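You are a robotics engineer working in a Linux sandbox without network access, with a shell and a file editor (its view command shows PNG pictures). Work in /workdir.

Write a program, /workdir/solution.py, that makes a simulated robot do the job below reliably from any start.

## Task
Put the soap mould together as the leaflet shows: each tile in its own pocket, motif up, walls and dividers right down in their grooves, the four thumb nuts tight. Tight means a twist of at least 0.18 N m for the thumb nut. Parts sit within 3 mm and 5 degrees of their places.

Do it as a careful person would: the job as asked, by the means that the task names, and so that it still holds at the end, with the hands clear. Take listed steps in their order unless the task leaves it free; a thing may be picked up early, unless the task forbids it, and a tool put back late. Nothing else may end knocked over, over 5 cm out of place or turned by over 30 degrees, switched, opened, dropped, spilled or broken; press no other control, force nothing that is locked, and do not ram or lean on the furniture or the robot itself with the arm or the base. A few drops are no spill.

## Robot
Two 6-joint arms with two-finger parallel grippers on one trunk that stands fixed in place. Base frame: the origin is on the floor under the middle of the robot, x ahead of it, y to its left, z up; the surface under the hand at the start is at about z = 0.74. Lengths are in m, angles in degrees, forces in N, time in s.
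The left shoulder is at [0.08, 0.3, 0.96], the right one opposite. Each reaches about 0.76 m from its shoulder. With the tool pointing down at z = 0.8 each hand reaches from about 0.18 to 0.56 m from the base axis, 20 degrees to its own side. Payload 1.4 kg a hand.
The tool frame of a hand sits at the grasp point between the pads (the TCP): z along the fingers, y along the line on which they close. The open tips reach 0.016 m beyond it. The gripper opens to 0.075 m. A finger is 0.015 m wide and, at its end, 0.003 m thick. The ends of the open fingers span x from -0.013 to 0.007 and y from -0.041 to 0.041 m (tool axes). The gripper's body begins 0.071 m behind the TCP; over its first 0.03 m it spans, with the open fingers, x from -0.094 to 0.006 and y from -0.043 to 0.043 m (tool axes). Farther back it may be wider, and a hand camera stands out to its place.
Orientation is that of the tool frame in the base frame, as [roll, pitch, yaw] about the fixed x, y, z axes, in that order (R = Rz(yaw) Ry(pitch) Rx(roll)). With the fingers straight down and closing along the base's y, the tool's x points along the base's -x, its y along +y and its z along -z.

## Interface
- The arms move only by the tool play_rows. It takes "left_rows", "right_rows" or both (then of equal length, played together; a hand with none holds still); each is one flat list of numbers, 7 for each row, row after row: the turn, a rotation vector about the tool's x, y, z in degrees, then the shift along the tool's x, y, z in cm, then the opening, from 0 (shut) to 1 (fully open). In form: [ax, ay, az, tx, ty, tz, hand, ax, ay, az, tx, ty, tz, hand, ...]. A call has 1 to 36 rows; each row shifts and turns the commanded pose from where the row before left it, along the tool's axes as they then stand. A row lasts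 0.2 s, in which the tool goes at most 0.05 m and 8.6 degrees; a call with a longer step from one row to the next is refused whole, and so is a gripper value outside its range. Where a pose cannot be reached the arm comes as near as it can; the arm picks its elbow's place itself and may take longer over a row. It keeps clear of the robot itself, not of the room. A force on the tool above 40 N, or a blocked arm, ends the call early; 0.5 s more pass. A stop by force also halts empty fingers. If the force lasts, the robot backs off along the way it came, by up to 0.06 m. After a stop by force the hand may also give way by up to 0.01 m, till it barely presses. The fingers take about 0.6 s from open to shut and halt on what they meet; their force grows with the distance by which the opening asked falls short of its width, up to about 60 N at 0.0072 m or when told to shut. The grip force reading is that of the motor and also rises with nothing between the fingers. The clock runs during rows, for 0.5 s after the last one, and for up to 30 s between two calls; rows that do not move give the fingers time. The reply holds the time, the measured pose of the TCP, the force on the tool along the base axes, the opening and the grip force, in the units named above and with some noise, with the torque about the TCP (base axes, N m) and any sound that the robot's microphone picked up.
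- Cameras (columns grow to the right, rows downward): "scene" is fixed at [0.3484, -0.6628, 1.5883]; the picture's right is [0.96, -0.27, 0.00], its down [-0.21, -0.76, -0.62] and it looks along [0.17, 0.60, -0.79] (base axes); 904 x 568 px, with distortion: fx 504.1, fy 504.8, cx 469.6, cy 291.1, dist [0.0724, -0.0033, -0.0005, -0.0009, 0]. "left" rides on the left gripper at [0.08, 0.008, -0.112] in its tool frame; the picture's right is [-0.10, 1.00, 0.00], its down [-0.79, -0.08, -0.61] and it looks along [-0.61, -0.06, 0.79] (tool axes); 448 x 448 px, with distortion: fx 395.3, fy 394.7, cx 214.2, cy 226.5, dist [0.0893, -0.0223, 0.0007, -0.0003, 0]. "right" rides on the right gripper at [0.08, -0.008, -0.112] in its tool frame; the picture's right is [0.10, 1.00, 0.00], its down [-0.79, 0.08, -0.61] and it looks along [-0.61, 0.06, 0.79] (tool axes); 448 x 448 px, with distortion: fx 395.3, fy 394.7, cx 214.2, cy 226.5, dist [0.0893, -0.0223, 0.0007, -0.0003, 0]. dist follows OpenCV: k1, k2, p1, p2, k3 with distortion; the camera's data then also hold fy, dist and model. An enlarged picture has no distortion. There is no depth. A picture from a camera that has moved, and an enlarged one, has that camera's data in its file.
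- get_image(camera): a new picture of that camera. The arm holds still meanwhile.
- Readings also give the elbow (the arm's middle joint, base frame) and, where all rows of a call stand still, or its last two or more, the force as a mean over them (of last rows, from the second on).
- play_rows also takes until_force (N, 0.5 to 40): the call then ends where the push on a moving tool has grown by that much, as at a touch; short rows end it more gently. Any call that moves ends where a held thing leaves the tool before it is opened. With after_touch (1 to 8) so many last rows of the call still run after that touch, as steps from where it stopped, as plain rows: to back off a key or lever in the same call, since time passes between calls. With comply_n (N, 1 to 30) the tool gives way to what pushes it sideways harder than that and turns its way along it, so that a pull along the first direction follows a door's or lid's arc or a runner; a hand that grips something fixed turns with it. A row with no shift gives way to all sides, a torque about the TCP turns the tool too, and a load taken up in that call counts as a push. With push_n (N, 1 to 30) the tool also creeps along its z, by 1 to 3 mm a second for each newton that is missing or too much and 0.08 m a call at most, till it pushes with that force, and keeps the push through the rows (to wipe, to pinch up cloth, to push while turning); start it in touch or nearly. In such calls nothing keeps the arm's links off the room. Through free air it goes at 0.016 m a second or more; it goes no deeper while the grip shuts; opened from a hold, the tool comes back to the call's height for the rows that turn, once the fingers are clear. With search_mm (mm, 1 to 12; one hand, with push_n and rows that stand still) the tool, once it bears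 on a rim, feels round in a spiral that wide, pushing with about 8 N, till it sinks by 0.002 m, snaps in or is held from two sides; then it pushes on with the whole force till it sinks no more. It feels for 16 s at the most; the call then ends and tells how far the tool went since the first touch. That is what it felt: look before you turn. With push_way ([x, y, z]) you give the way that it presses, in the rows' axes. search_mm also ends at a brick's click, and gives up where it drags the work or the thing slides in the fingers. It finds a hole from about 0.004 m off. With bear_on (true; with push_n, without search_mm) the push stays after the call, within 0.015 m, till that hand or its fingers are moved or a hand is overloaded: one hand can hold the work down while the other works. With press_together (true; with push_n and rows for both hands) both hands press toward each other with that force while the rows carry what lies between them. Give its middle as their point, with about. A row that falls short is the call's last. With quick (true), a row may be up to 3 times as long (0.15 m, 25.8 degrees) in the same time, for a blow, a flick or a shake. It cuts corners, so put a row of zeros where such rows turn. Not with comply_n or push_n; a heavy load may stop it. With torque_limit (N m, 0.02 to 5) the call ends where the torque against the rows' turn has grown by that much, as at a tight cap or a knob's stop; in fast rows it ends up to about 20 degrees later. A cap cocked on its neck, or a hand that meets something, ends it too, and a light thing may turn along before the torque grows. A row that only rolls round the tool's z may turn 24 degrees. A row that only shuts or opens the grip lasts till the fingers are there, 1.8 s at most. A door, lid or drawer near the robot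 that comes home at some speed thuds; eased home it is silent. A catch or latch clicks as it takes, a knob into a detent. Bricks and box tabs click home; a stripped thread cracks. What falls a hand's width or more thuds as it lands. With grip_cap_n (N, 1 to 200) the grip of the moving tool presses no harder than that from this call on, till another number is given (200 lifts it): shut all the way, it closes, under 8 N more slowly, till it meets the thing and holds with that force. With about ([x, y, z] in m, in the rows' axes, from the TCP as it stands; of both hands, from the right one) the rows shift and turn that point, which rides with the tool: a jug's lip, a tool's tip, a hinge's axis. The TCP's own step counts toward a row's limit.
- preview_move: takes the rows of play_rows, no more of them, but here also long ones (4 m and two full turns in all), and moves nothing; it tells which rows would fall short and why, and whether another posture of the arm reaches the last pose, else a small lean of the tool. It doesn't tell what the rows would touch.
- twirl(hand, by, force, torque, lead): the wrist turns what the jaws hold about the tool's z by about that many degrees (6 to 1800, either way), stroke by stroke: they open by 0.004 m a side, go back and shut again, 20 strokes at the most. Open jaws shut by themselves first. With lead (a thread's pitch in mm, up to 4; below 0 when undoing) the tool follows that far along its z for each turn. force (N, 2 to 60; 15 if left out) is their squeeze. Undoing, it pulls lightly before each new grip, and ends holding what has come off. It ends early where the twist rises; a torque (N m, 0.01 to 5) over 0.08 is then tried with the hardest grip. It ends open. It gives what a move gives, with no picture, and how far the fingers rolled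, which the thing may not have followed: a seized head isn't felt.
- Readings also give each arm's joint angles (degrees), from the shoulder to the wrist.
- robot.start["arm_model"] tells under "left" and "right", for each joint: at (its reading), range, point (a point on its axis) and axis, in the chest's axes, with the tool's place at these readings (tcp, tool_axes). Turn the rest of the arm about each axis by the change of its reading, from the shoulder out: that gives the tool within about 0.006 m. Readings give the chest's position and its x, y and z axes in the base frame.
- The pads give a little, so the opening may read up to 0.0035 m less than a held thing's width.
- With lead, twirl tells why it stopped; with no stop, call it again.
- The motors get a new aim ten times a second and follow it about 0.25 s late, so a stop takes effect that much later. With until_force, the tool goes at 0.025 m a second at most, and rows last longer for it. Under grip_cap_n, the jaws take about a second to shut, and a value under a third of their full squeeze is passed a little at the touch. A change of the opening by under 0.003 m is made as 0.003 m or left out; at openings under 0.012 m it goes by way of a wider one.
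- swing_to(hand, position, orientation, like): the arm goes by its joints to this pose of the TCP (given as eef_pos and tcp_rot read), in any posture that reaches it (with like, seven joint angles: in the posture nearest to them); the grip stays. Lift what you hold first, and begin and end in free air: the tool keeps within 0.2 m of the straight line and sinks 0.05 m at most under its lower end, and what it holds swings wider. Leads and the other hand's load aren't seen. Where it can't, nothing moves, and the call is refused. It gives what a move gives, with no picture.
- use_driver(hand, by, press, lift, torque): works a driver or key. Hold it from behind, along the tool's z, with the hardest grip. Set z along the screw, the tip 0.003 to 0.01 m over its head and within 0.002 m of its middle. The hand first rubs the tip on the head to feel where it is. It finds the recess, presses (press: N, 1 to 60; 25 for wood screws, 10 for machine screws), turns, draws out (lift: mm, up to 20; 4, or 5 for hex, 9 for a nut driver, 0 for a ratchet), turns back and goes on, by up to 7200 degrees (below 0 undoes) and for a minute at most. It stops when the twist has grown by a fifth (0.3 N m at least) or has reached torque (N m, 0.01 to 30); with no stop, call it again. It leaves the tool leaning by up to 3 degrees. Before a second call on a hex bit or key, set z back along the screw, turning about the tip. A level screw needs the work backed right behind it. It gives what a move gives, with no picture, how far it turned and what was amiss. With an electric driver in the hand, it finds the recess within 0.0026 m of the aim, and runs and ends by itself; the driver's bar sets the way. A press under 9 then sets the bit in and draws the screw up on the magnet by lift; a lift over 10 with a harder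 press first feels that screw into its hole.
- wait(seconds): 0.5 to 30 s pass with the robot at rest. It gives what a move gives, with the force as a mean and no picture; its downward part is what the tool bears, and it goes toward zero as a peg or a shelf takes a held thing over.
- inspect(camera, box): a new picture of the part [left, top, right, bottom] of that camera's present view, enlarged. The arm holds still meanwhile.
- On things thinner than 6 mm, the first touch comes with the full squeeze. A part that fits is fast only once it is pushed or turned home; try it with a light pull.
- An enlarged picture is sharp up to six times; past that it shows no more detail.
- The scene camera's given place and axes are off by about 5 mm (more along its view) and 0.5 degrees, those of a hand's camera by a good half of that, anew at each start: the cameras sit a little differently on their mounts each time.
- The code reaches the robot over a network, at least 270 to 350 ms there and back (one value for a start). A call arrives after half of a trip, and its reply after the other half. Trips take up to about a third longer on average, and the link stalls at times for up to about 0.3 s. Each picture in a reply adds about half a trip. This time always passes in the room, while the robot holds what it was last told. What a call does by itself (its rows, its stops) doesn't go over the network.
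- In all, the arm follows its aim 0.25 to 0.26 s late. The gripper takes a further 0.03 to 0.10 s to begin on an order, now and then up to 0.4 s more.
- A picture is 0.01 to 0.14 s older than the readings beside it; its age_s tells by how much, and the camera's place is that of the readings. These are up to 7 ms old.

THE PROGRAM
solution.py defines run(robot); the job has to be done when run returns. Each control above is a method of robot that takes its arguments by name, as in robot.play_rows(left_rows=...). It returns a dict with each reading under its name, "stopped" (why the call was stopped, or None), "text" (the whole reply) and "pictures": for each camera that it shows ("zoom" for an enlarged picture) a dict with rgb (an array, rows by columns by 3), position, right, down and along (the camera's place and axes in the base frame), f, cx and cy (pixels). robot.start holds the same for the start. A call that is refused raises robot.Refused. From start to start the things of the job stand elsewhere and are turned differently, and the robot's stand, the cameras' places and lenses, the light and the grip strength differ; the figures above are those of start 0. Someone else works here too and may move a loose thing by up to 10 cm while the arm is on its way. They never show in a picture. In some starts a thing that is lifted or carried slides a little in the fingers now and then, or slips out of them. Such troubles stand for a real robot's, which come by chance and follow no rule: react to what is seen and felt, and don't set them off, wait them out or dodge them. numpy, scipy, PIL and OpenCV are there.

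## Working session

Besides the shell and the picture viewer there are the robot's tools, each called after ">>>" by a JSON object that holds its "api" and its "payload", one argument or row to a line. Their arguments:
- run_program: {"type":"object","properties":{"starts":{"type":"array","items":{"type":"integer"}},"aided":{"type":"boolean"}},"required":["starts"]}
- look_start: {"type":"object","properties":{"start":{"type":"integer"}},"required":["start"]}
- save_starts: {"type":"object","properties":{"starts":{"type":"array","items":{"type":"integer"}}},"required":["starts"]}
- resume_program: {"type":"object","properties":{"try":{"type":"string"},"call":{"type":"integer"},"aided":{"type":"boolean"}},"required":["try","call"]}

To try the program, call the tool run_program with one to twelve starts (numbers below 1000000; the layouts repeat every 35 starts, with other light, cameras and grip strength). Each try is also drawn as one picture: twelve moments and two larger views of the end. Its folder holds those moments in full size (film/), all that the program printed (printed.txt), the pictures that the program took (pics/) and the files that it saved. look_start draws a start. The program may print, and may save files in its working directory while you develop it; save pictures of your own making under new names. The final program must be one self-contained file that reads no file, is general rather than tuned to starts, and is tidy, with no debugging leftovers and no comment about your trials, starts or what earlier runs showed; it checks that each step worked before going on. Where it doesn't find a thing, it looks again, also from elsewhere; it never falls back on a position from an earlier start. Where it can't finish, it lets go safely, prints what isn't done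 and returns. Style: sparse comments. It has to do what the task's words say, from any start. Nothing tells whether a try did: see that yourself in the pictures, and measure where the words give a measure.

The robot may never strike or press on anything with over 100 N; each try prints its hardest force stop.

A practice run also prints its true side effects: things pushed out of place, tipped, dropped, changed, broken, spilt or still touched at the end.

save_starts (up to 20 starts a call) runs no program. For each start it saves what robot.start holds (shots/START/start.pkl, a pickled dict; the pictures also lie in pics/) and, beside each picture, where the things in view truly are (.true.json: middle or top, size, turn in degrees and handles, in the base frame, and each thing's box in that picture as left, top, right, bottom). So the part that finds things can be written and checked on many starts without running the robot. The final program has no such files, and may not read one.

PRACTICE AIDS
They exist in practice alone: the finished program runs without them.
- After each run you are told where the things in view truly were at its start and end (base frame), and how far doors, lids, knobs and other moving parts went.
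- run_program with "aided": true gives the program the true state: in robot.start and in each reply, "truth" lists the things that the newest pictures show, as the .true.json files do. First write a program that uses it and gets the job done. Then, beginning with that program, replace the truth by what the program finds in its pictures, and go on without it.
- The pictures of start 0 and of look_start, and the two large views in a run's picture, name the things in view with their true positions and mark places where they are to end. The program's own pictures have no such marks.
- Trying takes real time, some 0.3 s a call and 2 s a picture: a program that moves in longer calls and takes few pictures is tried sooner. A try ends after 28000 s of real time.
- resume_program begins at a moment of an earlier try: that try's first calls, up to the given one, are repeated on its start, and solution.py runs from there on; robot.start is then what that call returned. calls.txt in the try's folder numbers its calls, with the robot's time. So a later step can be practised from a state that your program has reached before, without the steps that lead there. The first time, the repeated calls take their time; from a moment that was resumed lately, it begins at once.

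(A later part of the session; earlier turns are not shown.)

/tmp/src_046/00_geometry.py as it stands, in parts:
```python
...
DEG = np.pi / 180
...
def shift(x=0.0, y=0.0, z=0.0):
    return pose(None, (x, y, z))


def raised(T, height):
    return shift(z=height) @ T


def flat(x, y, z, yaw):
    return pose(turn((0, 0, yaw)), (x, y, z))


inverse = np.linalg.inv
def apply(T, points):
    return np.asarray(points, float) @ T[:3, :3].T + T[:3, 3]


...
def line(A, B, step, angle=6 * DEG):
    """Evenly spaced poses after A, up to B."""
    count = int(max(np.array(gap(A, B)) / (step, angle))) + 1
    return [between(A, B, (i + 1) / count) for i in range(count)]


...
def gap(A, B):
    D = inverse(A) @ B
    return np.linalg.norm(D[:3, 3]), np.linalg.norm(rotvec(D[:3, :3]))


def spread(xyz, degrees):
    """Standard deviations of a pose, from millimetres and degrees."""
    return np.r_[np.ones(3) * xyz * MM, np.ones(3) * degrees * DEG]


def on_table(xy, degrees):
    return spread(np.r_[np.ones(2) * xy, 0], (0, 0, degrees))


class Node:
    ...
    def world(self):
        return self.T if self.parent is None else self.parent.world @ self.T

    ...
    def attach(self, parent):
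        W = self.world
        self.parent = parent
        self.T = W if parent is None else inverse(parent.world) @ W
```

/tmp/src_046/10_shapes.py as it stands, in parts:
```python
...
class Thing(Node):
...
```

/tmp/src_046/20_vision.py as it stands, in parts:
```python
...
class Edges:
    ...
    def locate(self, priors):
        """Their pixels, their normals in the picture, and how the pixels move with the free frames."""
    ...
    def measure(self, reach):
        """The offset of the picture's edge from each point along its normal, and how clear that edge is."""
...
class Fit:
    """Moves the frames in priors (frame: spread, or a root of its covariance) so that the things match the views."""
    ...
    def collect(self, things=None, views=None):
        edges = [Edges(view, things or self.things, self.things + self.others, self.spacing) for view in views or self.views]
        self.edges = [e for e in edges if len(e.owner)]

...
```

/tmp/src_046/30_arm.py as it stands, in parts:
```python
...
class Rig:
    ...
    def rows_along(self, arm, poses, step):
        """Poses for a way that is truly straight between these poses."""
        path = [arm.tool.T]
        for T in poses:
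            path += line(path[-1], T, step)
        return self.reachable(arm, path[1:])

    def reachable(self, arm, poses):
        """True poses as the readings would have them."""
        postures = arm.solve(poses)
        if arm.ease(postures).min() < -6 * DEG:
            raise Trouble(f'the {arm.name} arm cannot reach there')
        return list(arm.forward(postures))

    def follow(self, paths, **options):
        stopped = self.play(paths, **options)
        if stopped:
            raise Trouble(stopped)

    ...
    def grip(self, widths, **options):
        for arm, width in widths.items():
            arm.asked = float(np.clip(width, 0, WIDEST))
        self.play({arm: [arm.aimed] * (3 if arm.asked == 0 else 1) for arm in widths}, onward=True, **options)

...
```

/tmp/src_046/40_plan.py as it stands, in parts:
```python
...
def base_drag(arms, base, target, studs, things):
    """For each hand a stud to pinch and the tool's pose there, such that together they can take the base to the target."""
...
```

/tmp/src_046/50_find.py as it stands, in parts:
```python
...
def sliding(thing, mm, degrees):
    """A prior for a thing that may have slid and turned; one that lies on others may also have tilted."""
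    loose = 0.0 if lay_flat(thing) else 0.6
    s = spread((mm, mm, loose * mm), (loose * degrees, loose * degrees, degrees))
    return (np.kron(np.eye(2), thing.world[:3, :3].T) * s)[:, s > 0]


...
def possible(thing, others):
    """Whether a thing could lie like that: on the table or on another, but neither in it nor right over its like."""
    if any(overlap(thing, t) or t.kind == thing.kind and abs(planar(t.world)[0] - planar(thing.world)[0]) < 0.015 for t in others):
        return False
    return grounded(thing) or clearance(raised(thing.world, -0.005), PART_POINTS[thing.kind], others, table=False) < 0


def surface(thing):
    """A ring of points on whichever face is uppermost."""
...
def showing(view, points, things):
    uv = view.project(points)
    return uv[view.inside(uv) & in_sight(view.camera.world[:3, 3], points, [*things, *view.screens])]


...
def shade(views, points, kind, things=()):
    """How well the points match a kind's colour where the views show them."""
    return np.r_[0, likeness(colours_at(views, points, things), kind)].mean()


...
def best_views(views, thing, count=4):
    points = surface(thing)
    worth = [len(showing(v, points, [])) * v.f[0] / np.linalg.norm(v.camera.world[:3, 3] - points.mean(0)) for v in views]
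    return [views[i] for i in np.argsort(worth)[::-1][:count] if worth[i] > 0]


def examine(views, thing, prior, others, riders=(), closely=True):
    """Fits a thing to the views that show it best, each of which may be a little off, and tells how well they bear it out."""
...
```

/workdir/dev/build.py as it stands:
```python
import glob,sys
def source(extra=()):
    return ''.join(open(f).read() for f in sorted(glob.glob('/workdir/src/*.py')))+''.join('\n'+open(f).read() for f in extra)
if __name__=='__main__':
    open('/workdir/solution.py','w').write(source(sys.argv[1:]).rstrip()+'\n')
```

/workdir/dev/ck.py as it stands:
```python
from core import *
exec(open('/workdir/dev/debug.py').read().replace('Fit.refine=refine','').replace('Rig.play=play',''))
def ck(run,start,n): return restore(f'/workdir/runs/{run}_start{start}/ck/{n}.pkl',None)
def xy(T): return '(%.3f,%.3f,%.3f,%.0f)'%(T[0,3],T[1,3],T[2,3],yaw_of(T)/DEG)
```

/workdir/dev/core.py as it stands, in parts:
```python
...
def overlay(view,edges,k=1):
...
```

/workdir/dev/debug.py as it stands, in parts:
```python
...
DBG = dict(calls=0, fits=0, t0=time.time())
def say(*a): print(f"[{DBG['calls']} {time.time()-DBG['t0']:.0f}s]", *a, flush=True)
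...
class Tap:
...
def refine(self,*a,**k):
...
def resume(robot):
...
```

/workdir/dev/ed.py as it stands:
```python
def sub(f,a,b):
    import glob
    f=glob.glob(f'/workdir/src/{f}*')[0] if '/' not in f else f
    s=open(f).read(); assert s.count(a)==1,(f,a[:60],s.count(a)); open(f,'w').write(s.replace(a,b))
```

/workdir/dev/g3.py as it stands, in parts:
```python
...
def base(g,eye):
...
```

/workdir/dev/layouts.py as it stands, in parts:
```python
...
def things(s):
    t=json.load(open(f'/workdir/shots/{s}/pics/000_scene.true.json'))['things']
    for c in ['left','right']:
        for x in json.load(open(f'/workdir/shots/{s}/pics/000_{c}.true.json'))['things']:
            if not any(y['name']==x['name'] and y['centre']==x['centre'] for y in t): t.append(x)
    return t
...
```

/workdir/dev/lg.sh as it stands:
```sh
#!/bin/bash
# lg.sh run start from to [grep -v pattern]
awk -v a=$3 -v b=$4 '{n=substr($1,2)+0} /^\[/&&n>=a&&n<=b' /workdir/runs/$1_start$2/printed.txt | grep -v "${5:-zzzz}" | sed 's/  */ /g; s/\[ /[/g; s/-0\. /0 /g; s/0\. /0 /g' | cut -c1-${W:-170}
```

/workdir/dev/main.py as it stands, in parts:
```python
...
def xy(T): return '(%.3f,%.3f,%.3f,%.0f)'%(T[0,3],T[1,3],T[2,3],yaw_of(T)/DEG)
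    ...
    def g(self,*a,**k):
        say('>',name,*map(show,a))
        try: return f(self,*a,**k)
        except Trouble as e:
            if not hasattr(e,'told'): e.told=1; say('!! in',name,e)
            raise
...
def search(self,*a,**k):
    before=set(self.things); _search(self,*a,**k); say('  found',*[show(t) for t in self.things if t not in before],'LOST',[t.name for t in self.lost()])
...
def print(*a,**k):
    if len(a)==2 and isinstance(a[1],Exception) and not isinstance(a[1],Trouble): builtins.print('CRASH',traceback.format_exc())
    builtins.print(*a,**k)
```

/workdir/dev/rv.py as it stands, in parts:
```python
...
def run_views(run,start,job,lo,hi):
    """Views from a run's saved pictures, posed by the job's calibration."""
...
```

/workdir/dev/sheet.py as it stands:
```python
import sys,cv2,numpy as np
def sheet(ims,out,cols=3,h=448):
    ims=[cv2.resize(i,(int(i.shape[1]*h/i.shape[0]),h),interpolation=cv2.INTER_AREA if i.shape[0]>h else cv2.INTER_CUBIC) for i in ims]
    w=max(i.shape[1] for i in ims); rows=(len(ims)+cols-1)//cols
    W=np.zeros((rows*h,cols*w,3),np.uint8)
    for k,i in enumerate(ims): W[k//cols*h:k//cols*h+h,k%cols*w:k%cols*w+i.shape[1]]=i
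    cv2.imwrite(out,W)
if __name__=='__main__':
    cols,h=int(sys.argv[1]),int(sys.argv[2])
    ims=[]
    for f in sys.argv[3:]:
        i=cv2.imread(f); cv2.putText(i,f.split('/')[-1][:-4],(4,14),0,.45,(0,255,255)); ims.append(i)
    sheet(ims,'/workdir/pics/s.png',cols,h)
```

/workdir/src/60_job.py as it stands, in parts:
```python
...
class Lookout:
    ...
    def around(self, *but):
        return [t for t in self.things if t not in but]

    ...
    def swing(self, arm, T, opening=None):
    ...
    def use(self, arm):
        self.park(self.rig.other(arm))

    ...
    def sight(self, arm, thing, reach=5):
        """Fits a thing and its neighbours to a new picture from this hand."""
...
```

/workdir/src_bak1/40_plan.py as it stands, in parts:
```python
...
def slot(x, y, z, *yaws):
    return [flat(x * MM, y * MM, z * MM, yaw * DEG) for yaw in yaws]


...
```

View /workdir/runs/046_start117/film.png

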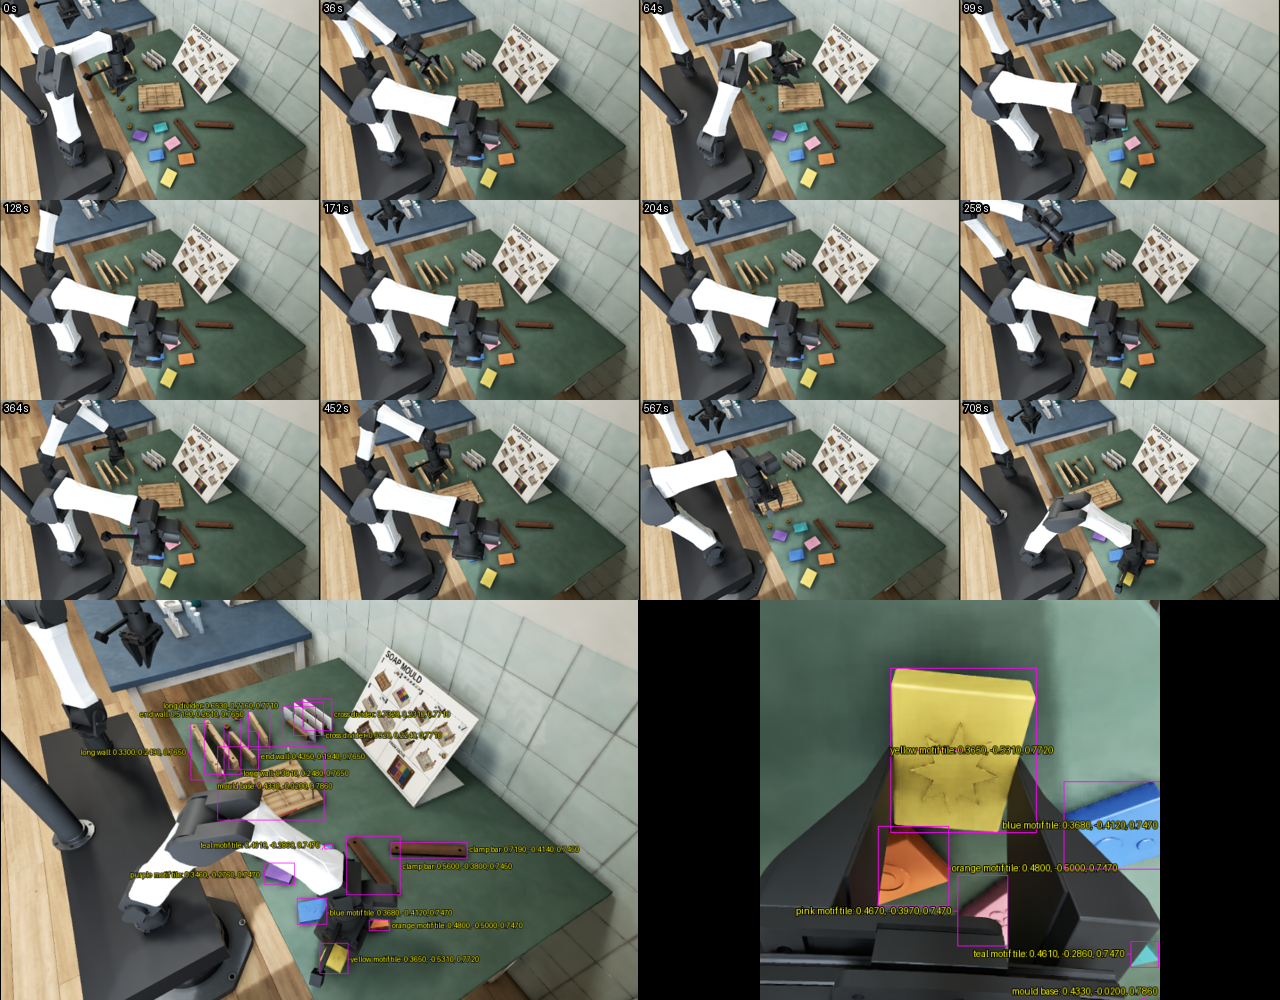

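```bash
cd /workdir && grep -a "found" runs/046_start117/printed.txt | cut -c1-900; ls runs/046_start117/pics | grep png | tr '\n' ' ' | cut -c1-1500; echo; cat dev/q8.py; cat dev/rv.py; python dev/sheet.py 3 448 runs/046_start117/fits/01{44,46,53,56,58,65}_sight.jpg
```

```text
[95 338s]   found purple(0.337,-0.284,0.740,-48) orange(0.472,-0.508,0.740,158) yellow(0.358,-0.541,0.740,33) pink(0.459,-0.406,0.740,4) teal(0.452,-0.295,0.740,-15) blue(0.360,-0.421,0.740,160) long wall(0.372,0.241,0.740,93) long wall(0.322,0.242,0.740,91) end wall(0.509,0.254,0.740,-93) end wall(0.425,0.188,0.740,97) bar(0.552,-0.387,0.740,90) bar(0.712,-0.423,0.740,-33) nut(0.311,-0.207,0.740,0) nut(0.328,0.083,0.740,0) nut(0.353,0.004,0.740,0) nut(0.360,-0.084,0.740,-0) rack(0.683,0.215,0.740,101) cross divider(0.683,0.214,0.746,101) long divider(0.645,0.207,0.746,101) LOST ['cross divider']
[222 589s]   found base(0.432,-0.032,0.740,-7) cross divider(0.724,0.223,0.746,101) LOST []
000_left.png 000_right.png 000_scene.png 002_left.png 004_right.png 008_zoom.png 012_left.png 016_left.png 019_left.png 021_left.png 024_left.png 027_left.png 032_right.png 035_right.png 037_right.png 040_right.png 042_right.png 045_right.png 047_right.png 051_right.png 053_right.png 055_right.png 058_right.png 060_right.png 062_right.png 067_left.png 069_left.png 072_left.png 075_left.png 078_left.png 082_right.png 084_right.png 089_left.png 093_right.png 097_left.png 099_left.png 103_right.png 107_left.png 109_left.png 112_left.png 116_right.png 118_right.png 120_right.png 124_left.png 127_left.png 129_left.png 136_left.png 141_left.png 143_left.png 145_left.png 152_left.png 156_left.png 159_right.png 161_right.png 170_right.png 174_right.png 177_left.png 180_right.png 187_right.png 190_left.png 193_right.png 200_right.png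 206_right.png 208_right.png 211_left.png 215_right.png 217_right.png 220_left.png 224_right.png 226_right.png 229_left.png 231_left.png 234_right.png 238_right.png 241_left.png 243_left.png 245_left.png 247_left.png 251_right.png 253_right.png 255_right.png 258_left.png 260_left.png 263_left.png 265_left.png 267_right.png 274_right.png 277_right.png 279_right.png 

from rv import *
import sys
def test(s,V,truth):
    t0=time.time(); job=Job.__new__(Job); job.steps=leaflet(); job.slots=sum(job.steps,[]); job.base,job.rack=Thing('base',np.eye(4)),Thing('rack',np.eye(4))
    job.parts=[Thing(slot.kind,np.eye(4),slot.name) for slot in job.slots]; job.outline=None
    job.things=[]; job.recognise(V,False,2); first=[t.name for t in job.lost()]
    bad=[]
    for th in job.things:
        U=[u for u in truth if u.name==th.name]
        if th.kind in('rack',) or not U: continue
        d=min(gap(th.world,u.world)[0] for u in U)
        if d>0.028 and (th.kind!='nut' or not grounded(th)): bad.append((th.name,xy(th.world),round(d,3)))
    print(s,'lost',first,'riders',len(job.riders(job.rack)),'BAD',bad,'%.0fs'%(time.time()-t0),flush=True)
for s in map(int,sys.argv[1:]):
    job,V=survey('040',s); test(s,V[:12],layout_truth(s))
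from ck import *
def run_views(run,start,job,lo,hi):
    """Views from a run's saved pictures, posed by the job's calibration."""
    d=f'/workdir/runs/{run}_start{start}/pics/'; out=[]
    calls=[int(l.split()[0]) for l in open(d+'../calls.txt') if 'get_image' in l or 'inspect' in l]
    for n,f in zip(calls,sorted(glob.glob(d+'*.png'),key=lambda f:int(f.split('/')[-1].split('_')[0]))[3:]):
        _,cam=f.split('/')[-1][:-4].split('_')
        if not lo<=int(n)<=hi or cam not in('left','right'): continue
        arm=getattr(job.rig,cam); p=json.load(open(f[:-3]+'json')); p['rgb']=cv2.imread(f)[...,::-1].copy()
        p0=json.load(open(d+f'000_{cam}.json')); st=pickle.load(open(f'/workdir/shots/{start%35}/start.pkl','rb'))
        r,pi,y=np.array(st[cam+'_tcp_rot'])*DEG; T0=pose(turn((0,0,y))@turn((0,pi,0))@turn((r,0,0)),st[cam+'_eef_pos'])
        mount=inverse(T0)@camera_pose(st['pictures'][cam]); q=arm.backward(camera_pose(p)@inverse(mount))
        arm.fix=np.eye(4); arm.tool.T=arm.truly(q); v=View(p,arm.camera,[]).mask_gripper(0.075).frozen(); v.n=int(n); out.append(v)
    return out
def layout_truth(start):
    seen={}
    for f in glob.glob(f'/workdir/shots/{start%35}/pics/*.true.json'):
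        d=json.load(open(f))
        for t in (d if isinstance(d,list) else d['things']): seen[(t['name'],tuple(t['centre'][:2]))]=t
    return truth_things(list(seen.values()))
def first_ck(run,start): return min(int(f.split('/')[-1][:-4]) for f in glob.glob(f'/workdir/runs/{run}_start{start}/ck/*.pkl'))
def survey(run,start):
    n=first_ck(run,start); job=ck(run,start,n); L=open(f'/workdir/runs/{run}_start{start}/printed.txt').read()
    import re; lo=int(re.search(r'\[(\d+) \d+s\] > search',L)[1]); return job,run_views(run,start,job,lo+1,n)
```

View /workdir/pics/s.png

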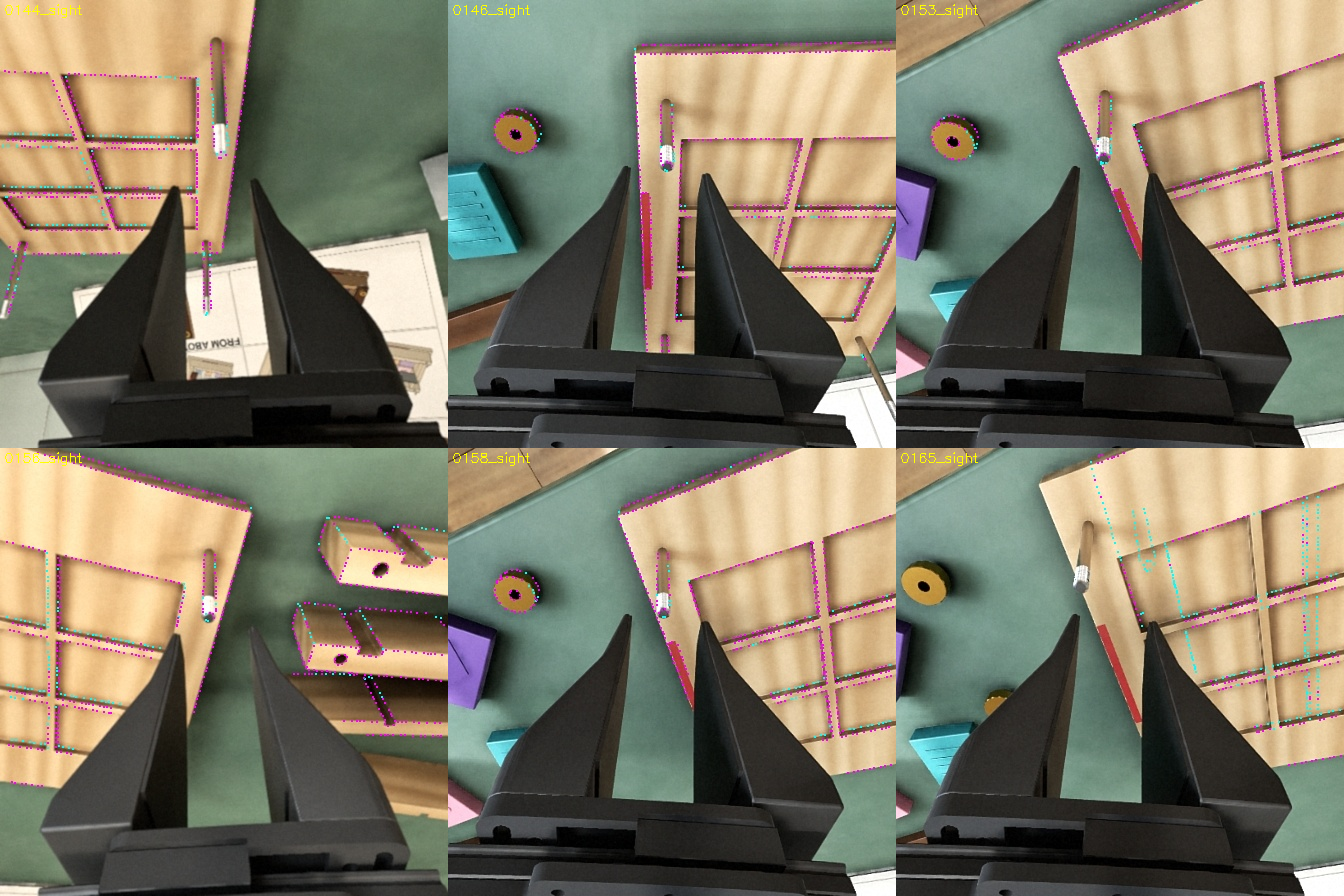

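```bash
cd /workdir && for d in runs/04[12]_start*; do awk -v d=$d '/> drag_base/{n=3;t=$0;next} n>0&&/fit sight/{n--; if(n==0){match($0,/base [0-9.]+\/[0-9]+ \[[^]]*\]/); print d, t, substr($0,RSTART,RLENGTH)}}' $d/printed.txt; done | sed 's/  */ /g' | cut -c1-150; sed -n 142,168p runs/046_start117/calls.txt | cut -c1-250; ls runs/046_start117 runs/046_start117/film runs/046_start117/ck; W=300 bash dev/lg.sh 046 117 141 166 "fit"
```

```text
runs/041_start102 [145 247s] > drag_base (0.439,0.012,0.740,91) base 0.86/432 [ 0.5 -8. 0. 0. 0. 0.7]
runs/041_start110 [112 213s] > drag_base (0.434,-0.051,0.740,-179) base 0.89/394 [-8.5 10.9 0. 0. 0. -4.6]
runs/041_start110 [222 357s] > drag_base (0.435,-0.047,0.740,-177) base 0.86/367 [-1.9 13. 0. 0. 0. -5. ]
runs/041_start110 [247 402s] > drag_base (0.434,-0.034,0.740,-179) base 0.55/361 [-1.7 -4.9 0. 0. 0. -5.6]
runs/041_start110 [268 432s] > drag_base (0.426,-0.041,0.740,-179) 
runs/041_start110 [279 447s] > drag_base (0.434,-0.036,0.740,-180) 
runs/041_start110 [290 458s] > drag_base (0.434,-0.046,0.740,-178) 
runs/041_start73 [158 257s] > drag_base (0.428,-0.057,0.740,-86) 
runs/041_start73 [169 272s] > drag_base (0.423,-0.066,0.740,-90) 
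runs/041_start78 [90 196s] > drag_base (0.418,-0.041,0.740,91) base 0.85/355 [ -1.2 -21.6 0. 0. 0. 0. ]
runs/041_start84 [80 181s] > drag_base (0.410,0.074,0.740,-79) base 0.84/337 [-6. 9.7 0. 0. 0. 3.4]
runs/041_start84 [91 197s] > drag_base (0.400,0.088,0.740,-69) base 0.86/369 [ 5.2 6. 0. 0. 0. -2.4]
runs/041_start90 [116 215s] > drag_base (0.428,0.017,0.740,-91) base 0.83/409 [-5.5 7.4 0. 0. 0. 2.3]
runs/041_start91 [119 224s] > drag_base (0.432,0.030,0.740,-92) base 0.83/385 [-0.9 5.6 0. 0. 0. 0.3]
runs/041_start96 [106 185s] > drag_base (0.442,0.004,0.740,-87) base 0.86/491 [-0. 2.6 0. 0. 0. -0.7]
runs/041_start99 [79 181s] > drag_base (0.444,-0.031,0.740,-86) base 0.88/414 [ 7.9 11.8 0. 0. 0. -2.6]
runs/041_start99 [90 196s] > drag_base (0.445,-0.029,0.740,-85) base 0.88/428 [ 7.7 6.6 0. 0. 0. -3.8]
runs/041_start99 [116 223s] > drag_base (0.438,-0.030,0.740,-86) base 0.87/431 [ 7.6 11.9 0. 0. 0. -3. ]
runs/041_start99 [127 240s] > drag_base (0.439,-0.030,0.740,-87) base 0.88/413 [ 7.6 9.9 0. 0. 0. -2.2]
runs/042_start106 [73 181s] > drag_base (0.433,-0.036,0.740,-82) base 0.88/458 [13.5 5.2 0. 0. 0. -5.7]
runs/042_start106 [100 216s] > drag_base (0.423,-0.045,0.740,-89) base 0.88/402 [ 3.9 8.6 0. 0. 0. -1.4]
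runs/042_start107 [119 231s] > drag_base (0.438,0.014,0.740,-87) base 0.86/392 [-7.1 8.3 0. 0. 0. 4.3]
runs/042_start109 [79 183s] > drag_base (0.426,0.009,0.740,87) base 0.89/358 [-13.2 -7.1 0. 0. 0. -8.6]
runs/042_start109 [91 203s] > drag_base (0.422,-0.018,0.740,92) base 0.90/403 [-3. 5.7 0. 0. 0. -2.7]
runs/042_start109 [120 238s] > drag_base (0.416,-0.021,0.740,89) base 0.90/380 [-0.8 0.1 0. 0. 0. -0.1]
runs/042_start110 [149 319s] > drag_base (0.421,-0.044,0.740,-179) base 0.90/338 [-7. 12.6 0. 0. 0. -7.8]
runs/042_start110 [161 336s] > drag_base (0.408,-0.062,0.740,176) base 0.89/241 [-11.1 -2.2 0. 0. 0. -1.5]
runs/042_start110 [173 352s] > drag_base (0.421,-0.041,0.740,-176) base 0.89/170 [-4.5 -0.2 0. 0. 0. -1.3]
runs/042_start112 [101 235s] > drag_base (0.424,-0.011,0.740,86) base 0.88/416 [-0.1 -0.4 0. 0. 0. 0. ]
runs/042_start114 [99 221s] > drag_base (0.423,-0.032,0.740,-177) base 0.90/314 [-15.8 -4.1 0. 0. 0. 0.1]
runs/042_start114 [126 261s] > drag_base (0.411,-0.038,0.740,-178) base 0.89/328 [-10.7 -7. 0. 0. 0. 3.4]
runs/042_start115 [126 262s] > drag_base (0.428,0.001,0.740,-91) base 0.86/329 [-4.7 10.5 0. 0. 0. 0.5]
runs/042_start116 [136 264s] > drag_base (0.449,-0.018,0.740,-82) base 0.86/449 [16.9 2.9 0. 0. 0. -7.3]
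runs/042_start116 [147 283s] > drag_base (0.445,-0.016,0.740,-83) base 0.84/474 [18.5 4.8 0. 0. 0. -7. ]
runs/042_start116 [182 334s] > drag_base (0.437,-0.018,0.740,-83) base 0.86/436 [11.7 7.6 0. 0. 0. -4.8]
runs/042_start76 [221 416s] > drag_base (0.393,-0.084,0.740,0) base 0.49/302 [ 6.5 6.5 0. 0. 0. -9.1]
runs/042_start76 [257 478s] > drag_base (0.383,-0.068,0.740,-11) 
runs/042_start99 [98 214s] > drag_base (0.436,-0.034,0.740,-86) base 0.87/433 [ 8.8 11.9 0. 0. 0. -4. ]
runs/042_start99 [109 230s] > drag_base (0.438,-0.025,0.740,-85) base 0.88/439 [16.4 7.2 0. 0. 0. -5.9]
runs/042_start99 [121 247s] > drag_base (0.440,-0.026,0.740,-87) base 0.88/439 [14.3 4. 0. 0. 0. -5. ]
runs/042_start99 [133 266s] > drag_base (0.432,-0.027,0.740,-86) base 0.87/409 [ 9.7 5.1 0. 0. 0. -5. ]
142 420.8 s play_rows
143 425.1 s play_rows
144 425.4 s get_image
145 429.2 s play_rows
146 429.6 s get_image
147 431.1 s play_rows
148 433.0 s play_rows
149 436.4 s play_rows
150 440.6 s play_rows
151 441.8 s play_rows
152 443.5 s play_rows
153 443.8 s get_image
154 449.4 s play_rows
155 451.6 s play_rows
156 452.0 s get_image
157 455.6 s play_rows
158 456.0 s get_image
159 457.6 s play_rows
160 459.0 s play_rows
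161 461.7 s play_rows
162 463.3 s play_rows
163 464.5 s play_rows
164 466.2 s play_rows
165 466.5 s get_image
166 469.0 s play_rows
167 470.5 s play_rows
168 473.9 s play_rows
runs/046_start117:
calls.txt
ck
film
film.png
fits
pics
printed.txt
solution.py

runs/046_start117/ck:
222.pkl
233.pkl
244.pkl
95.pkl

runs/046_start117/film:
00_0s.png
01_36s.png
02_64s.png
03_99s.png
04_128s.png
05_171s.png
06_204s.png
07_258s.png
08_364s.png
09_452s.png
10_567s.png
11_708s.png
[141 404s] > drag_base (0.428,-0.023,0.740,1)
[147 413s] TEXT ["left joints allow a turn about the tool's z of: [130.0, -100.0]", "right joints allow a turn about the tool's z of: [60.0, -180.0]"]
[148 414s] TEXT ["left joints allow a turn about the tool's z of: [130.0, -100.0]", "right joints allow a turn about the tool's z of: [60.0, -180.0]"]
[153 422s] > drag_base (0.433,-0.007,0.740,2)
[165 437s] > lose base(0.433,-0.007,0.740,2)
[165 437s] !! in drag_base the base is not where it was
[165 437s] > recover
```

```bash
cd /workdir && cat > dev/x_drag.py <<'E'
def run(robot):
    robot=Tap(robot); self=job=resume(robot); rig,base=job.rig,job.base
    for s in job.slots:
        if s.part: s.part.attach(None); job.things.remove(s.part); s.part=None
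    DBG['verbose']=1
    def look(tag):
        for arm in rig.arms:
            v=rig.look(arm); T=base.T; Tt=arm.tool.T
            fit=Fit([v],[base],{base:on_table(10,5),arm.tool:spread(0.3,0.1)},job.things); fit.search(count=20000).refine()
            say(tag,arm.name,xy(base.T),'stud in tool',apply(inverse(arm.tool.T)@base.T,grips[arm][0])*1e3,'tool',Tt[:3,3]*1e3)
            arm.tool.T=Tt
    for dy,dx,dyaw in ((0.028,0,7),(-0.03,0.03,-7)):
        goal=shift(dx,dy)@base.world@flat(0,0,0,dyaw*DEG)
        studs=[np.r_[slot.poses[0][:2,3],0.062] for slot in self.steps[-1]]
        grips=base_drag(rig.arms,base,goal,studs,self.around(base)); say('goal',xy(goal),[g[0] for g in grips.values()])
        self.use(rig.left); planned=base.world
        at=lambda arm,B: shift(*apply(B,grips[arm][0])-apply(planned,grips[arm][0]))@grips[arm][1]
        for arm in rig.arms:
            self.swing(arm,raised(at(arm,base.world),0.045),0.026); self.sight(arm,base)
        for rise in (0.033,0):
            rig.follow({arm:rig.rows_along(arm,[raised(at(arm,base.world),rise)],0.012) for arm in rig.arms})
        look('down')
        rig.grip({arm:0 for arm in rig.arms},grip_cap_n=15)
        look('shut')
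        way=line(base.world,goal,0.009,3*DEG); base.T=goal
        rig.follow({arm:rig.reachable(arm,[at(arm,B) for B in way]) for arm in rig.arms})
        look('moved')
        rig.follow({arm:rig.reachable(arm,[at(arm,goal)]*2) for arm in rig.arms})
        look('again')
        rig.grip({arm:0.026 for arm in rig.arms})
        look('open')
        rig.follow({arm:rig.rows_along(arm,[raised(at(arm,goal),0.045)],0.015) for arm in rig.arms})
        look('up')
    print(' '*2100+'.')
E
python dev/build.py dev/debug.py dev/main.py dev/x_drag.py
```

```text
(no output)
```

>>> {"api": "resume_program", "payload": {
  "try": "046_start117",
  "call": 222
}}

```text
start 117: the program ran to its end; ended at 730 s after 47 calls; force stops 0; side effects: none; picture: runs/047_start117/film.png
truly, at the start (base frame, m): mould base middle [0.567, -0.09, 0.786], turned -24.0 degrees; pink motif tile middle [0.467, -0.397, 0.747], turned -86.0 degrees; yellow motif tile middle [0.365, -0.532, 0.747], turned 122.0 degrees; teal motif tile middle [0.461, -0.286, 0.747], turned -106.0 degrees; purple motif tile middle [0.346, -0.276, 0.747], turned -138.0 degrees; orange motif tile middle [0.48, -0.5, 0.747], turned 68.0 degrees; blue motif tile middle [0.368, -0.412, 0.747], turned -110.0 degrees; long wall middle [0.33, 0.249, 0.765], turned 91.0 degrees; end wall middle [0.435, 0.194, 0.765], turned 97.0 degrees; cross divider middle [0.692, 0.224, 0.771], turned -79.0 degrees; clamp bar middle [0.56, -0.38, 0.745], turned -90.0 degrees; long wall middle [0.381, 0.248, 0.765], turned 93.0 degrees; end wall middle [0.519, 0.261, 0.765], turned -93.0 degrees; cross divider middle [0.732, 0.231, 0.771], turned -79.0 degrees; clamp bar middle [0.719, -0.414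, 0.745], turned -33.0 degrees; long divider middle [0.653, 0.216, 0.771], turned -79.0 degrees
truly, at the end (base frame, m): mould base middle [0.473, -0.032, 0.786], turned -11.0 degrees; pink motif tile middle [0.467, -0.397, 0.747], turned -86.0 degrees; yellow motif tile middle [0.365, -0.532, 0.747], turned 122.0 degrees; teal motif tile middle [0.461, -0.286, 0.747], turned -106.0 degrees; purple motif tile middle [0.346, -0.276, 0.747], turned -138.0 degrees; orange motif tile middle [0.48, -0.5, 0.747], turned 68.0 degrees; blue motif tile middle [0.368, -0.412, 0.747], turned -110.0 degrees; long wall middle [0.33, 0.249, 0.765], turned 91.0 degrees; end wall middle [0.435, 0.194, 0.765], turned 97.0 degrees; cross divider middle [0.692, 0.224, 0.771], turned -79.0 degrees; clamp bar middle [0.56, -0.38, 0.745], turned -90.0 degrees; long wall middle [0.381, 0.248, 0.765], turned 93.0 degrees; end wall middle [0.519, 0.261, 0.765], turned -93.0 degrees; cross divider middle [0.732, 0.231, 0.771], turned -79.0 degrees; clamp bar middle [0.719, -0.414, 0.745], turned -33.0 degrees; long divider middle [0.653, 0.216, 0.771], turned -79.0 degrees
391 base 0.82/391 [ 2.2 -0.2  0.   0.   0.  -0.1] [ 0.   0.   0.7 -0.2  0.1  0. ]
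[268 364s] up left (0.465,-0.041,0.740,-11) stud in tool [ 7.54  4.56 57.11] tool [384.15  55.3  859.92]
[269 365s]  fit look 0.90/142 base 0.90/142 [-0.8  1.1  0.   0.   0.   0. ] [-0. -0. -0.  0.  0. -0.]
[269 365s] up right (0.464,-0.040,0.740,-11) stud in tool [23.36  1.98 60.2 ] tool [ 555.58 -142.32  866.3 ]
                                                                                                                                                                                                                                                                                                                                                                                                                                                                                                                                                                                                                                                                                                                                                                                                                                                                                                                                                                                                                                                                                                                                                                                                                                                                                                                                                                                                                                                                                                                                                                                                                                                                                                                                                                                                                                                                                                                                                                                                                                                                                                                                                                    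                .
```

```bash
cd /workdir && W=200 bash dev/lg.sh 047 117 0 999 "TEXT\|fit "
```

```text
[222 304s] resumed /workdir/runs/046_start117/ck/222.pkl
[222 305s] goal (0.432,-0.004,0.740,0) [array([-0.1 , 0.08, 0.06]), array([-0.1 , -0.08, 0.06])]
[223 308s] play left 20 pos [337.77 68.16 860.76] off [-1.49 5.01 -1.71] [1. 0.1 -0.5] F [-1.6, 1.3, 0.9] w 26.6
[225 311s] play right 12 pos [322.91 -104.21 866.44] off [4.36 -1.4 4.02] [0.6 -0.2 0 ] F [0.0, -0.1, 0.9] w 30.8
[227 313s] play left 2 pos [339.75 63.97 850.71] off [-0.34 -0.7 0.15] [0.1 -0.3 0 ] F [0.2, 0.4, 1.1] w 26.6
[227 313s] play right 2 pos [319.68 -100.09 850.66] off [-0.96 1.68 0.2 ] [-0.1 -0.2 0 ] F [0.5, 0.3, 1.3] w 26.9
[228 313s] play left 3 pos [340.62 63.75 817.86] off [0.55 -0.94 0.38] [-0.1 0.2 0.2] F [-2.7, 1.4, -0.1] w 26.6
[228 313s] play right 3 pos [320.12 -101.25 817.17] off [-0.56 0.5 -0.35] [-0.2 0 -0.4] F [-1.0, -1.5, 0.0] w 26.9
[229 314s] down left (0.432,-0.030,0.740,-7) stud in tool [2.34 1.52 15.09] tool [340.62 63.75 817.86]
[230 315s] down right (0.432,-0.031,0.740,-7) stud in tool [0.66 -0.81 15.99] tool [320.12 -101.25 817.17]
[231 317s] play left 3 pos [339.11 63.77 817.29] off [-0.95 -0.94 -0.12] [-0.1 0.4 0.1] F [-3.0, 1.1, -0.4] w 5.6
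[231 317s] play right 3 pos [319.8 -102.35 815.95] off [-0.86 -0.6 -1.65] [-0.5 0.4 -0.2] F [-3.4, -1.5, 1.0] w 5.6
[232 318s] shut left (0.431,-0.032,0.740,-7) stud in tool [1.34 -0.04 14.79] tool [339.11 63.77 817.29]
[233 320s] shut right (0.432,-0.031,0.740,-7) stud in tool [0.56 0.27 14.83] tool [319.8 -102.35 815.95]
[234 321s] play left 3 pos [338.5 69.33 817.11] off [10.24 -9.62 -1.03] [-1.9 -2.2 0.7] F [4.0, -4.2, 1.6] w 5.9
[234 321s] play right 3 pos [319.28 -97.37 818.32] off [-9.71 -8.85 0.3 ] [-1.8 2. 0.5] F [-2.9, -5.9, 1.6] w 5.9
[235 322s] moved left (0.431,-0.027,0.740,-7) stud in tool [2.21 -0.85 15.03] tool [338.5 69.33 817.11]
[236 323s] moved right (0.432,-0.027,0.740,-7) stud in tool [-0.08 -0.03 15.74] tool [319.28 -97.37 818.32]
[237 325s] play left 2 pos [337.39 77.99 816.98] off [9.04 -1.02 -1.03] [-0.4 -1.9 0.7] F [6.1, -3.6, 0.8] w 5.6
[237 325s] play right 2 pos [322.65 -89.69 818.52] off [-6.31 -1.15 0.8 ] [-0.2 1.5 0.6] F [-4.8, -3.3, 0.5] w 5.6
[238 326s] again left (0.433,-0.016,0.740,-5) stud in tool [1.73 -1.3 14.82] tool [337.39 77.99 816.98]
[239 327s] again right (0.429,-0.012,0.740,-3) stud in tool [0.5 -0.73 17.25] tool [322.65 -89.69 818.52]
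[240 328s] play left 1 pos [323.28 86.47 817.5 ] off [-5.06 7.38 0.37] [1.4 1.3 -0.1] F [1.0, -0.7, -0.4] w 25.5
[240 328s] play right 1 pos [335.91 -81.67 816.76] off [7.19 6.95 -0.3 ] [1.4 -1.8 -0.3] F [-1.7, -0.7, -1.0] w 25.5
[241 329s] open left (0.433,-0.010,0.740,-3) stud in tool [-9.26 -9.99 14.78] tool [323.28 86.47 817.5 ]
[242 331s] open right (0.435,-0.009,0.740,-3) stud in tool [5.99 -9.78 14.75] tool [335.91 -81.67 816.76]
[243 332s] play left 4 pos [325.25 81.11 860.67] off [-3.03 2.06 -1.66] [0.5 0.6 -0.3] F [2.1, -1.4, 0.0] w 25.5
[243 332s] play right 4 pos [331.3 -86.82 861.37] off [2.55 1.71 -0.97] [0.6 -0.6 -0.6] F [0.0, 0.7, -1.7] w 25.5
[244 333s] up left (0.434,-0.011,0.740,-3) stud in tool [-9.23 -5.85 58.42] tool [325.25 81.11 860.67]
[245 334s] up right (0.436,-0.011,0.740,-4) stud in tool [3.65 -4.15 59.52] tool [331.3 -86.82 861.37]
[245 335s] goal (0.466,-0.041,0.740,-11) [array([-0.1 , 0.08, 0.06]), array([0.1 , -0.08, 0.06])]
[246 337s] play right 13 pos [264.9 -481.06 978.66] off [2.24 0.48 1.86] [-0.2 0.2 0 ] F [0.7, -0.6, -1.2] w 25.5
[247 338s] play left 4 pos [338.6 78.87 864.16] off [0.9 0.26 1.66] [-0.2 0 0.4] F [-2.2, 0.3, 0.5] w 25.5
[249 341s] play right 15 pos [528.27 -101.41 865.97] off [-2.28 0.52 2.35] [0.4 -0.1 0.4] F [-5.0, -2.9, -0.6] w 25.5
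[251 343s] play left 2 pos [332.7 78.09 851.58] off [-1.8 -0.54 1.2 ] [0.2 0.3 -0.1] F [-0.3, 0.2, 0.6] w 25.5
[251 343s] play right 2 pos [529.1 -100.52 852.99] off [-0.62 0.52 1.37] [0.3 0 0.2] F [1.1, 0.3, -0.1] w 25.5
[252 343s] play left 3 pos [334.32 78.88 817.92] off [-0.19 0.2 0.43] [-0.2 0 -0.2] F [-1.6, 0.9, 0.5] w 25.5
[252 343s] play right 3 pos [530.61 -100.37 818.24] off [0.93 0.67 -0.41] [-0.2 -0.2 0 ] F [-0.3, 0.6, 1.4] w 25.5
[253 344s] down left (0.435,-0.010,0.740,-3) stud in tool [-1.71 0.75 15.78] tool [334.32 78.88 817.92]
[254 345s] down right (0.433,-0.009,0.740,-3) stud in tool [2.51 1.5 15.23] tool [530.61 -100.37 818.24]
[255 348s] play left 3 pos [334.42 79.07 817.45] off [-0.09 0.4 -0.07] [0 -0.1 -0.3] F [-0.1, 0.6, 3.0] w 5.6
[255 348s] play right 3 pos [530.93 -99.48 817.15] off [1.23 1.47 -1.51] [-0.2 0 -0.3] F [3.1, 0.8, 2.2] w 5.6
[256 349s] shut left (0.435,-0.011,0.740,-3) stud in tool [-1.84 -0.12 15.14] tool [334.42 79.07 817.45]
[257 350s] shut right (0.433,-0.010,0.740,-3) stud in tool [2.94 0.19 14.56] tool [530.93 -99.48 817.15]
[258 353s] play left 6 pos [375.7 63.39 816.59] off [-3.64 3.38 -0.74] [0.5 0.7 -0.3] F [-3.6, 2.8, 1.1] w 5.6
[258 353s] play right 6 pos [545.54 -142.89 816.88] off [-5.7 -0.51 -1.91] [0.1 1.3 -0.4] F [-7.5, -1.0, -3.6] w 5.6
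[259 354s] moved left (0.462,-0.040,0.740,-12) stud in tool [-1.23 0.03 14.15] tool [375.7 63.39 816.59]
[260 355s] moved right (0.461,-0.040,0.740,-12) stud in tool [3.21 0.1 14.15] tool [545.54 -142.89 816.88]
[261 356s] play left 2 pos [378.39 61.78 817.47] off [-0.94 1.78 0.16] [0.2 0.8 -0.2] F [-4.6, 2.0, 0.9] w 5.6
[261 356s] play right 2 pos [549.04 -142.72 817.5 ] off [-2.2 -0.31 -1.21] [-0.2 0.3 0 ] F [-2.7, -1.6, -2.2] w 5.6
[262 358s] again left (0.465,-0.041,0.740,-11) stud in tool [-1.35 0.07 14.44] tool [378.39 61.78 817.47]
[263 359s] again right (0.464,-0.040,0.740,-11) stud in tool [3.3 0.11 14.31] tool [549.04 -142.72 817.5 ]
[264 360s] play left 1 pos [379. 61.47 817.97] off [-0.34 1.48 0.66] [0.3 0.7 -0.3] F [-1.5, 1.9, -0.5] w 25.5
[264 360s] play right 1 pos [552.51 -142.62 818.91] off [1.3 -0.21 0.29] [-0.3 -0.6 -0.1] F [-1.4, -0.5, -0.9] w 25.5
[265 361s] open left (0.465,-0.041,0.740,-11) stud in tool [-0.22 0.24 15.76] tool [379. 61.47 817.97]
[266 362s] open right (0.462,-0.041,0.740,-11) stud in tool [8.48 1.05 14.72] tool [552.51 -142.62 818.91]
[267 363s] play left 3 pos [384.15 55.3 859.92] off [4.78 -4.66 -2.88] [-0.8 -1. 0.3] F [0.5, 0.1, -1.0] w 25.5
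[267 363s] play right 3 pos [555.58 -142.32 866.3 ] off [4.34 0.04 2.75] [-0.1 -1. 0.2] F [-5.5, -1.9, -0.6] w 25.5
[268 364s] up left (0.465,-0.041,0.740,-11) stud in tool [7.54 4.56 57.11] tool [384.15 55.3 859.92]
[269 365s] up right (0.464,-0.040,0.740,-11) stud in tool [23.36 1.98 60.2 ] tool [555.58 -142.32 866.3 ]
```

```bash
cd /workdir && PYTHONPATH=dev python - <<'E'
from ed import sub
sub('70',"""        rig.follow({arm: rig.reachable(arm, [at(arm, B) for B in way]) for arm in rig.arms})
        rig.grip({arm: 0.026 for arm in rig.arms})
""","""        for poses in (way, [goal] * 2, [goal] * 2):
            rig.follow({arm: rig.reachable(arm, [at(arm, B) for B in poses]) for arm in rig.arms})
            if all(gap(arm.tool.T, at(arm, goal))[0] < 0.004 for arm in rig.arms):
                break
        rig.grip({arm: 0.026 for arm in rig.arms})
""")
sub('70',"        self.sight(rig.right, base)\n","        self.sight(rig.right, base, 10)\n")
sub('40',"""    for pair in sorted(itertools.product(*options.values()), key=lambda pair: pair[0][0] + pair[1][0]):
""","""    lopsided = lambda one, other: np.hypot(*(one + other)[:2]) / 0.1
    for pair in sorted(itertools.product(*options.values()), key=lambda pair: pair[0][0] + pair[1][0] + lopsided(pair[0][1], pair[1][1])):
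""")
E
cat dev/core.py; cat > dev/q20.py <<'E'
from rv import *
job=ck('046',117,95); V=run_views('046',117,job,167,222); print([v.n for v in V])
j2=ck('046',117,222); job.base.T=j2.base.T
blue=[t for t in job.parts if t.name=='blue'][0]; T0=blue.T
ims=[]
for v in V:
    n=len(showing(v,surface(blue),job.around(blue)))
    if n>=18:
        blue.T=T0; print(v.n,n,'%.2f'%examine([v],blue,sliding(blue,3,2),job.around(blue)),xy(blue.T),'shade %.2f'%shade([v],surface(blue),'tile'),np.linalg.norm(v.camera.world[:3,3]-T0[:3,3]).round(2))
        f=Fit([v],[blue],{},job.around(blue)); f.collect(); [e.locate({}).measure(1.5) for e in f.edges]; ims.append(overlay(v,f.edges))
cv2.imwrite('/workdir/pics/s.png',np.hstack(ims[:4]))
blue.T=T0
for slot in job.steps[0]:
  for W in (V[:6],V[:10],V[:16],V[-20:]):
    trial=Thing('tile',job.base.world@slot.poses[0]); val=examine(W,trial,spread((1,1,3),0.7),job.things); B=best_views(W,trial)
    print(slot.name,'%.2f'%val,'tile %.2f wood %.2f'%(shade(B,surface(trial),'tile',job.things),shade(B,surface(trial),'base',job.things)),possible(trial,job.things),end=' | ')
  print()
E
cd dev && python q20.py
```

```text
import sys,pickle,time,glob,json; sys.path.insert(0,'/workdir/dev')
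for _f in sorted(glob.glob('/workdir/src/*.py')): exec(compile(open(_f).read(),_f,'exec'))
from sheet import sheet
np.set_printoptions(precision=3,suppress=True,linewidth=170)
def overlay(view,edges,k=1):
    im=view.rgb[...,::-1].copy(); im[view.free==0]=im[view.free==0]//2+np.uint8([40,0,0])
    im=cv2.resize(im,None,fx=k,fy=k,interpolation=cv2.INTER_CUBIC)
    for e in edges:
        if e.view is not view or not len(e.owner): continue
        if not hasattr(e,'clear'): e.locate({}).measure(1.5)
        for u,c,o in zip(e.uv,e.clear,e.offset):
            x,y=np.round((u+.5)*k-.5).astype(int)
            im[max(y,0):max(y+2,0),max(x,0):max(x+2,0)]=(255,0,255) if c>.2 and abs(o)<1 else (255,255,0)
    return im
def truth_things(truth,rack=True):
    out=[]
    for t in truth:
        n=t['name']; kind={'mould base':'base','clamp bar':'bar','thumb nut':'nut'}.get(n,'tile' if 'tile' in n else n)
        out.append(Thing(kind,flat(*t['centre'][:2],t['foot_top_z'][0],(t['yaw']+90*(kind=='tile'))*DEG),n.split()[0] if kind=='tile' else kind))
    D=[t for t in out if 'divider' in t.kind]
    if rack and len(D)==3:
        T=D[0].T.copy(); T[:3,3]=np.mean([d.T[:3,3] for d in D],0)-(0,0,.006); out.append(Thing('rack',T))
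    return out
def tw(T): return to_twist(T)*[1e3,1e3,1e3,57.3,57.3,57.3]
[170, 172, 175, 178, 180, 183, 186, 188, 191, 193, 196, 199, 202, 204, 206, 208, 211, 213, 215, 218, 220, 222]
206 24 0.58 (0.359,-0.421,0.740,160) shade 0.76 0.87
211 24 0.82 (0.360,-0.422,0.740,160) shade 0.74 0.51
yellow 0.91 tile 0.28 wood 0.87 True | yellow 0.94 tile 0.29 wood 0.88 True | yellow 0.93 tile 0.29 wood 0.88 True | yellow 0.89 tile 0.42 wood 0.84 True | 
orange 0.90 tile 0.29 wood 0.88 True | orange 0.93 tile 0.29 wood 0.89 True | orange 0.92 tile 0.29 wood 0.89 True | orange 0.92 tile 0.36 wood 0.89 True | 
pink 0.89 tile 0.29 wood 0.93 True | pink 0.88 tile 0.42 wood 0.90 True | pink 0.88 tile 0.40 wood 0.89 True | pink 0.89 tile 0.70 wood 0.89 True | 
teal 0.91 tile 0.34 wood 0.85 True | teal 0.92 tile 0.34 wood 0.85 True | teal 0.92 tile 0.34 wood 0.85 True | teal 0.90 tile 0.60 wood 0.72 True | 
purple 0.88 tile 0.29 wood 0.90 True | purple 0.89 tile 0.29 wood 0.88 True | purple 0.89 tile 0.29 wood 0.88 True | purple 0.89 tile 0.34 wood 0.90 True | 
blue 0.92 tile 0.32 wood 0.87 True | blue 0.92 tile 0.32 wood 0.87 True | blue 0.92 tile 0.32 wood 0.87 True | blue 0.90 tile 0.36 wood 0.86 True | 
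```

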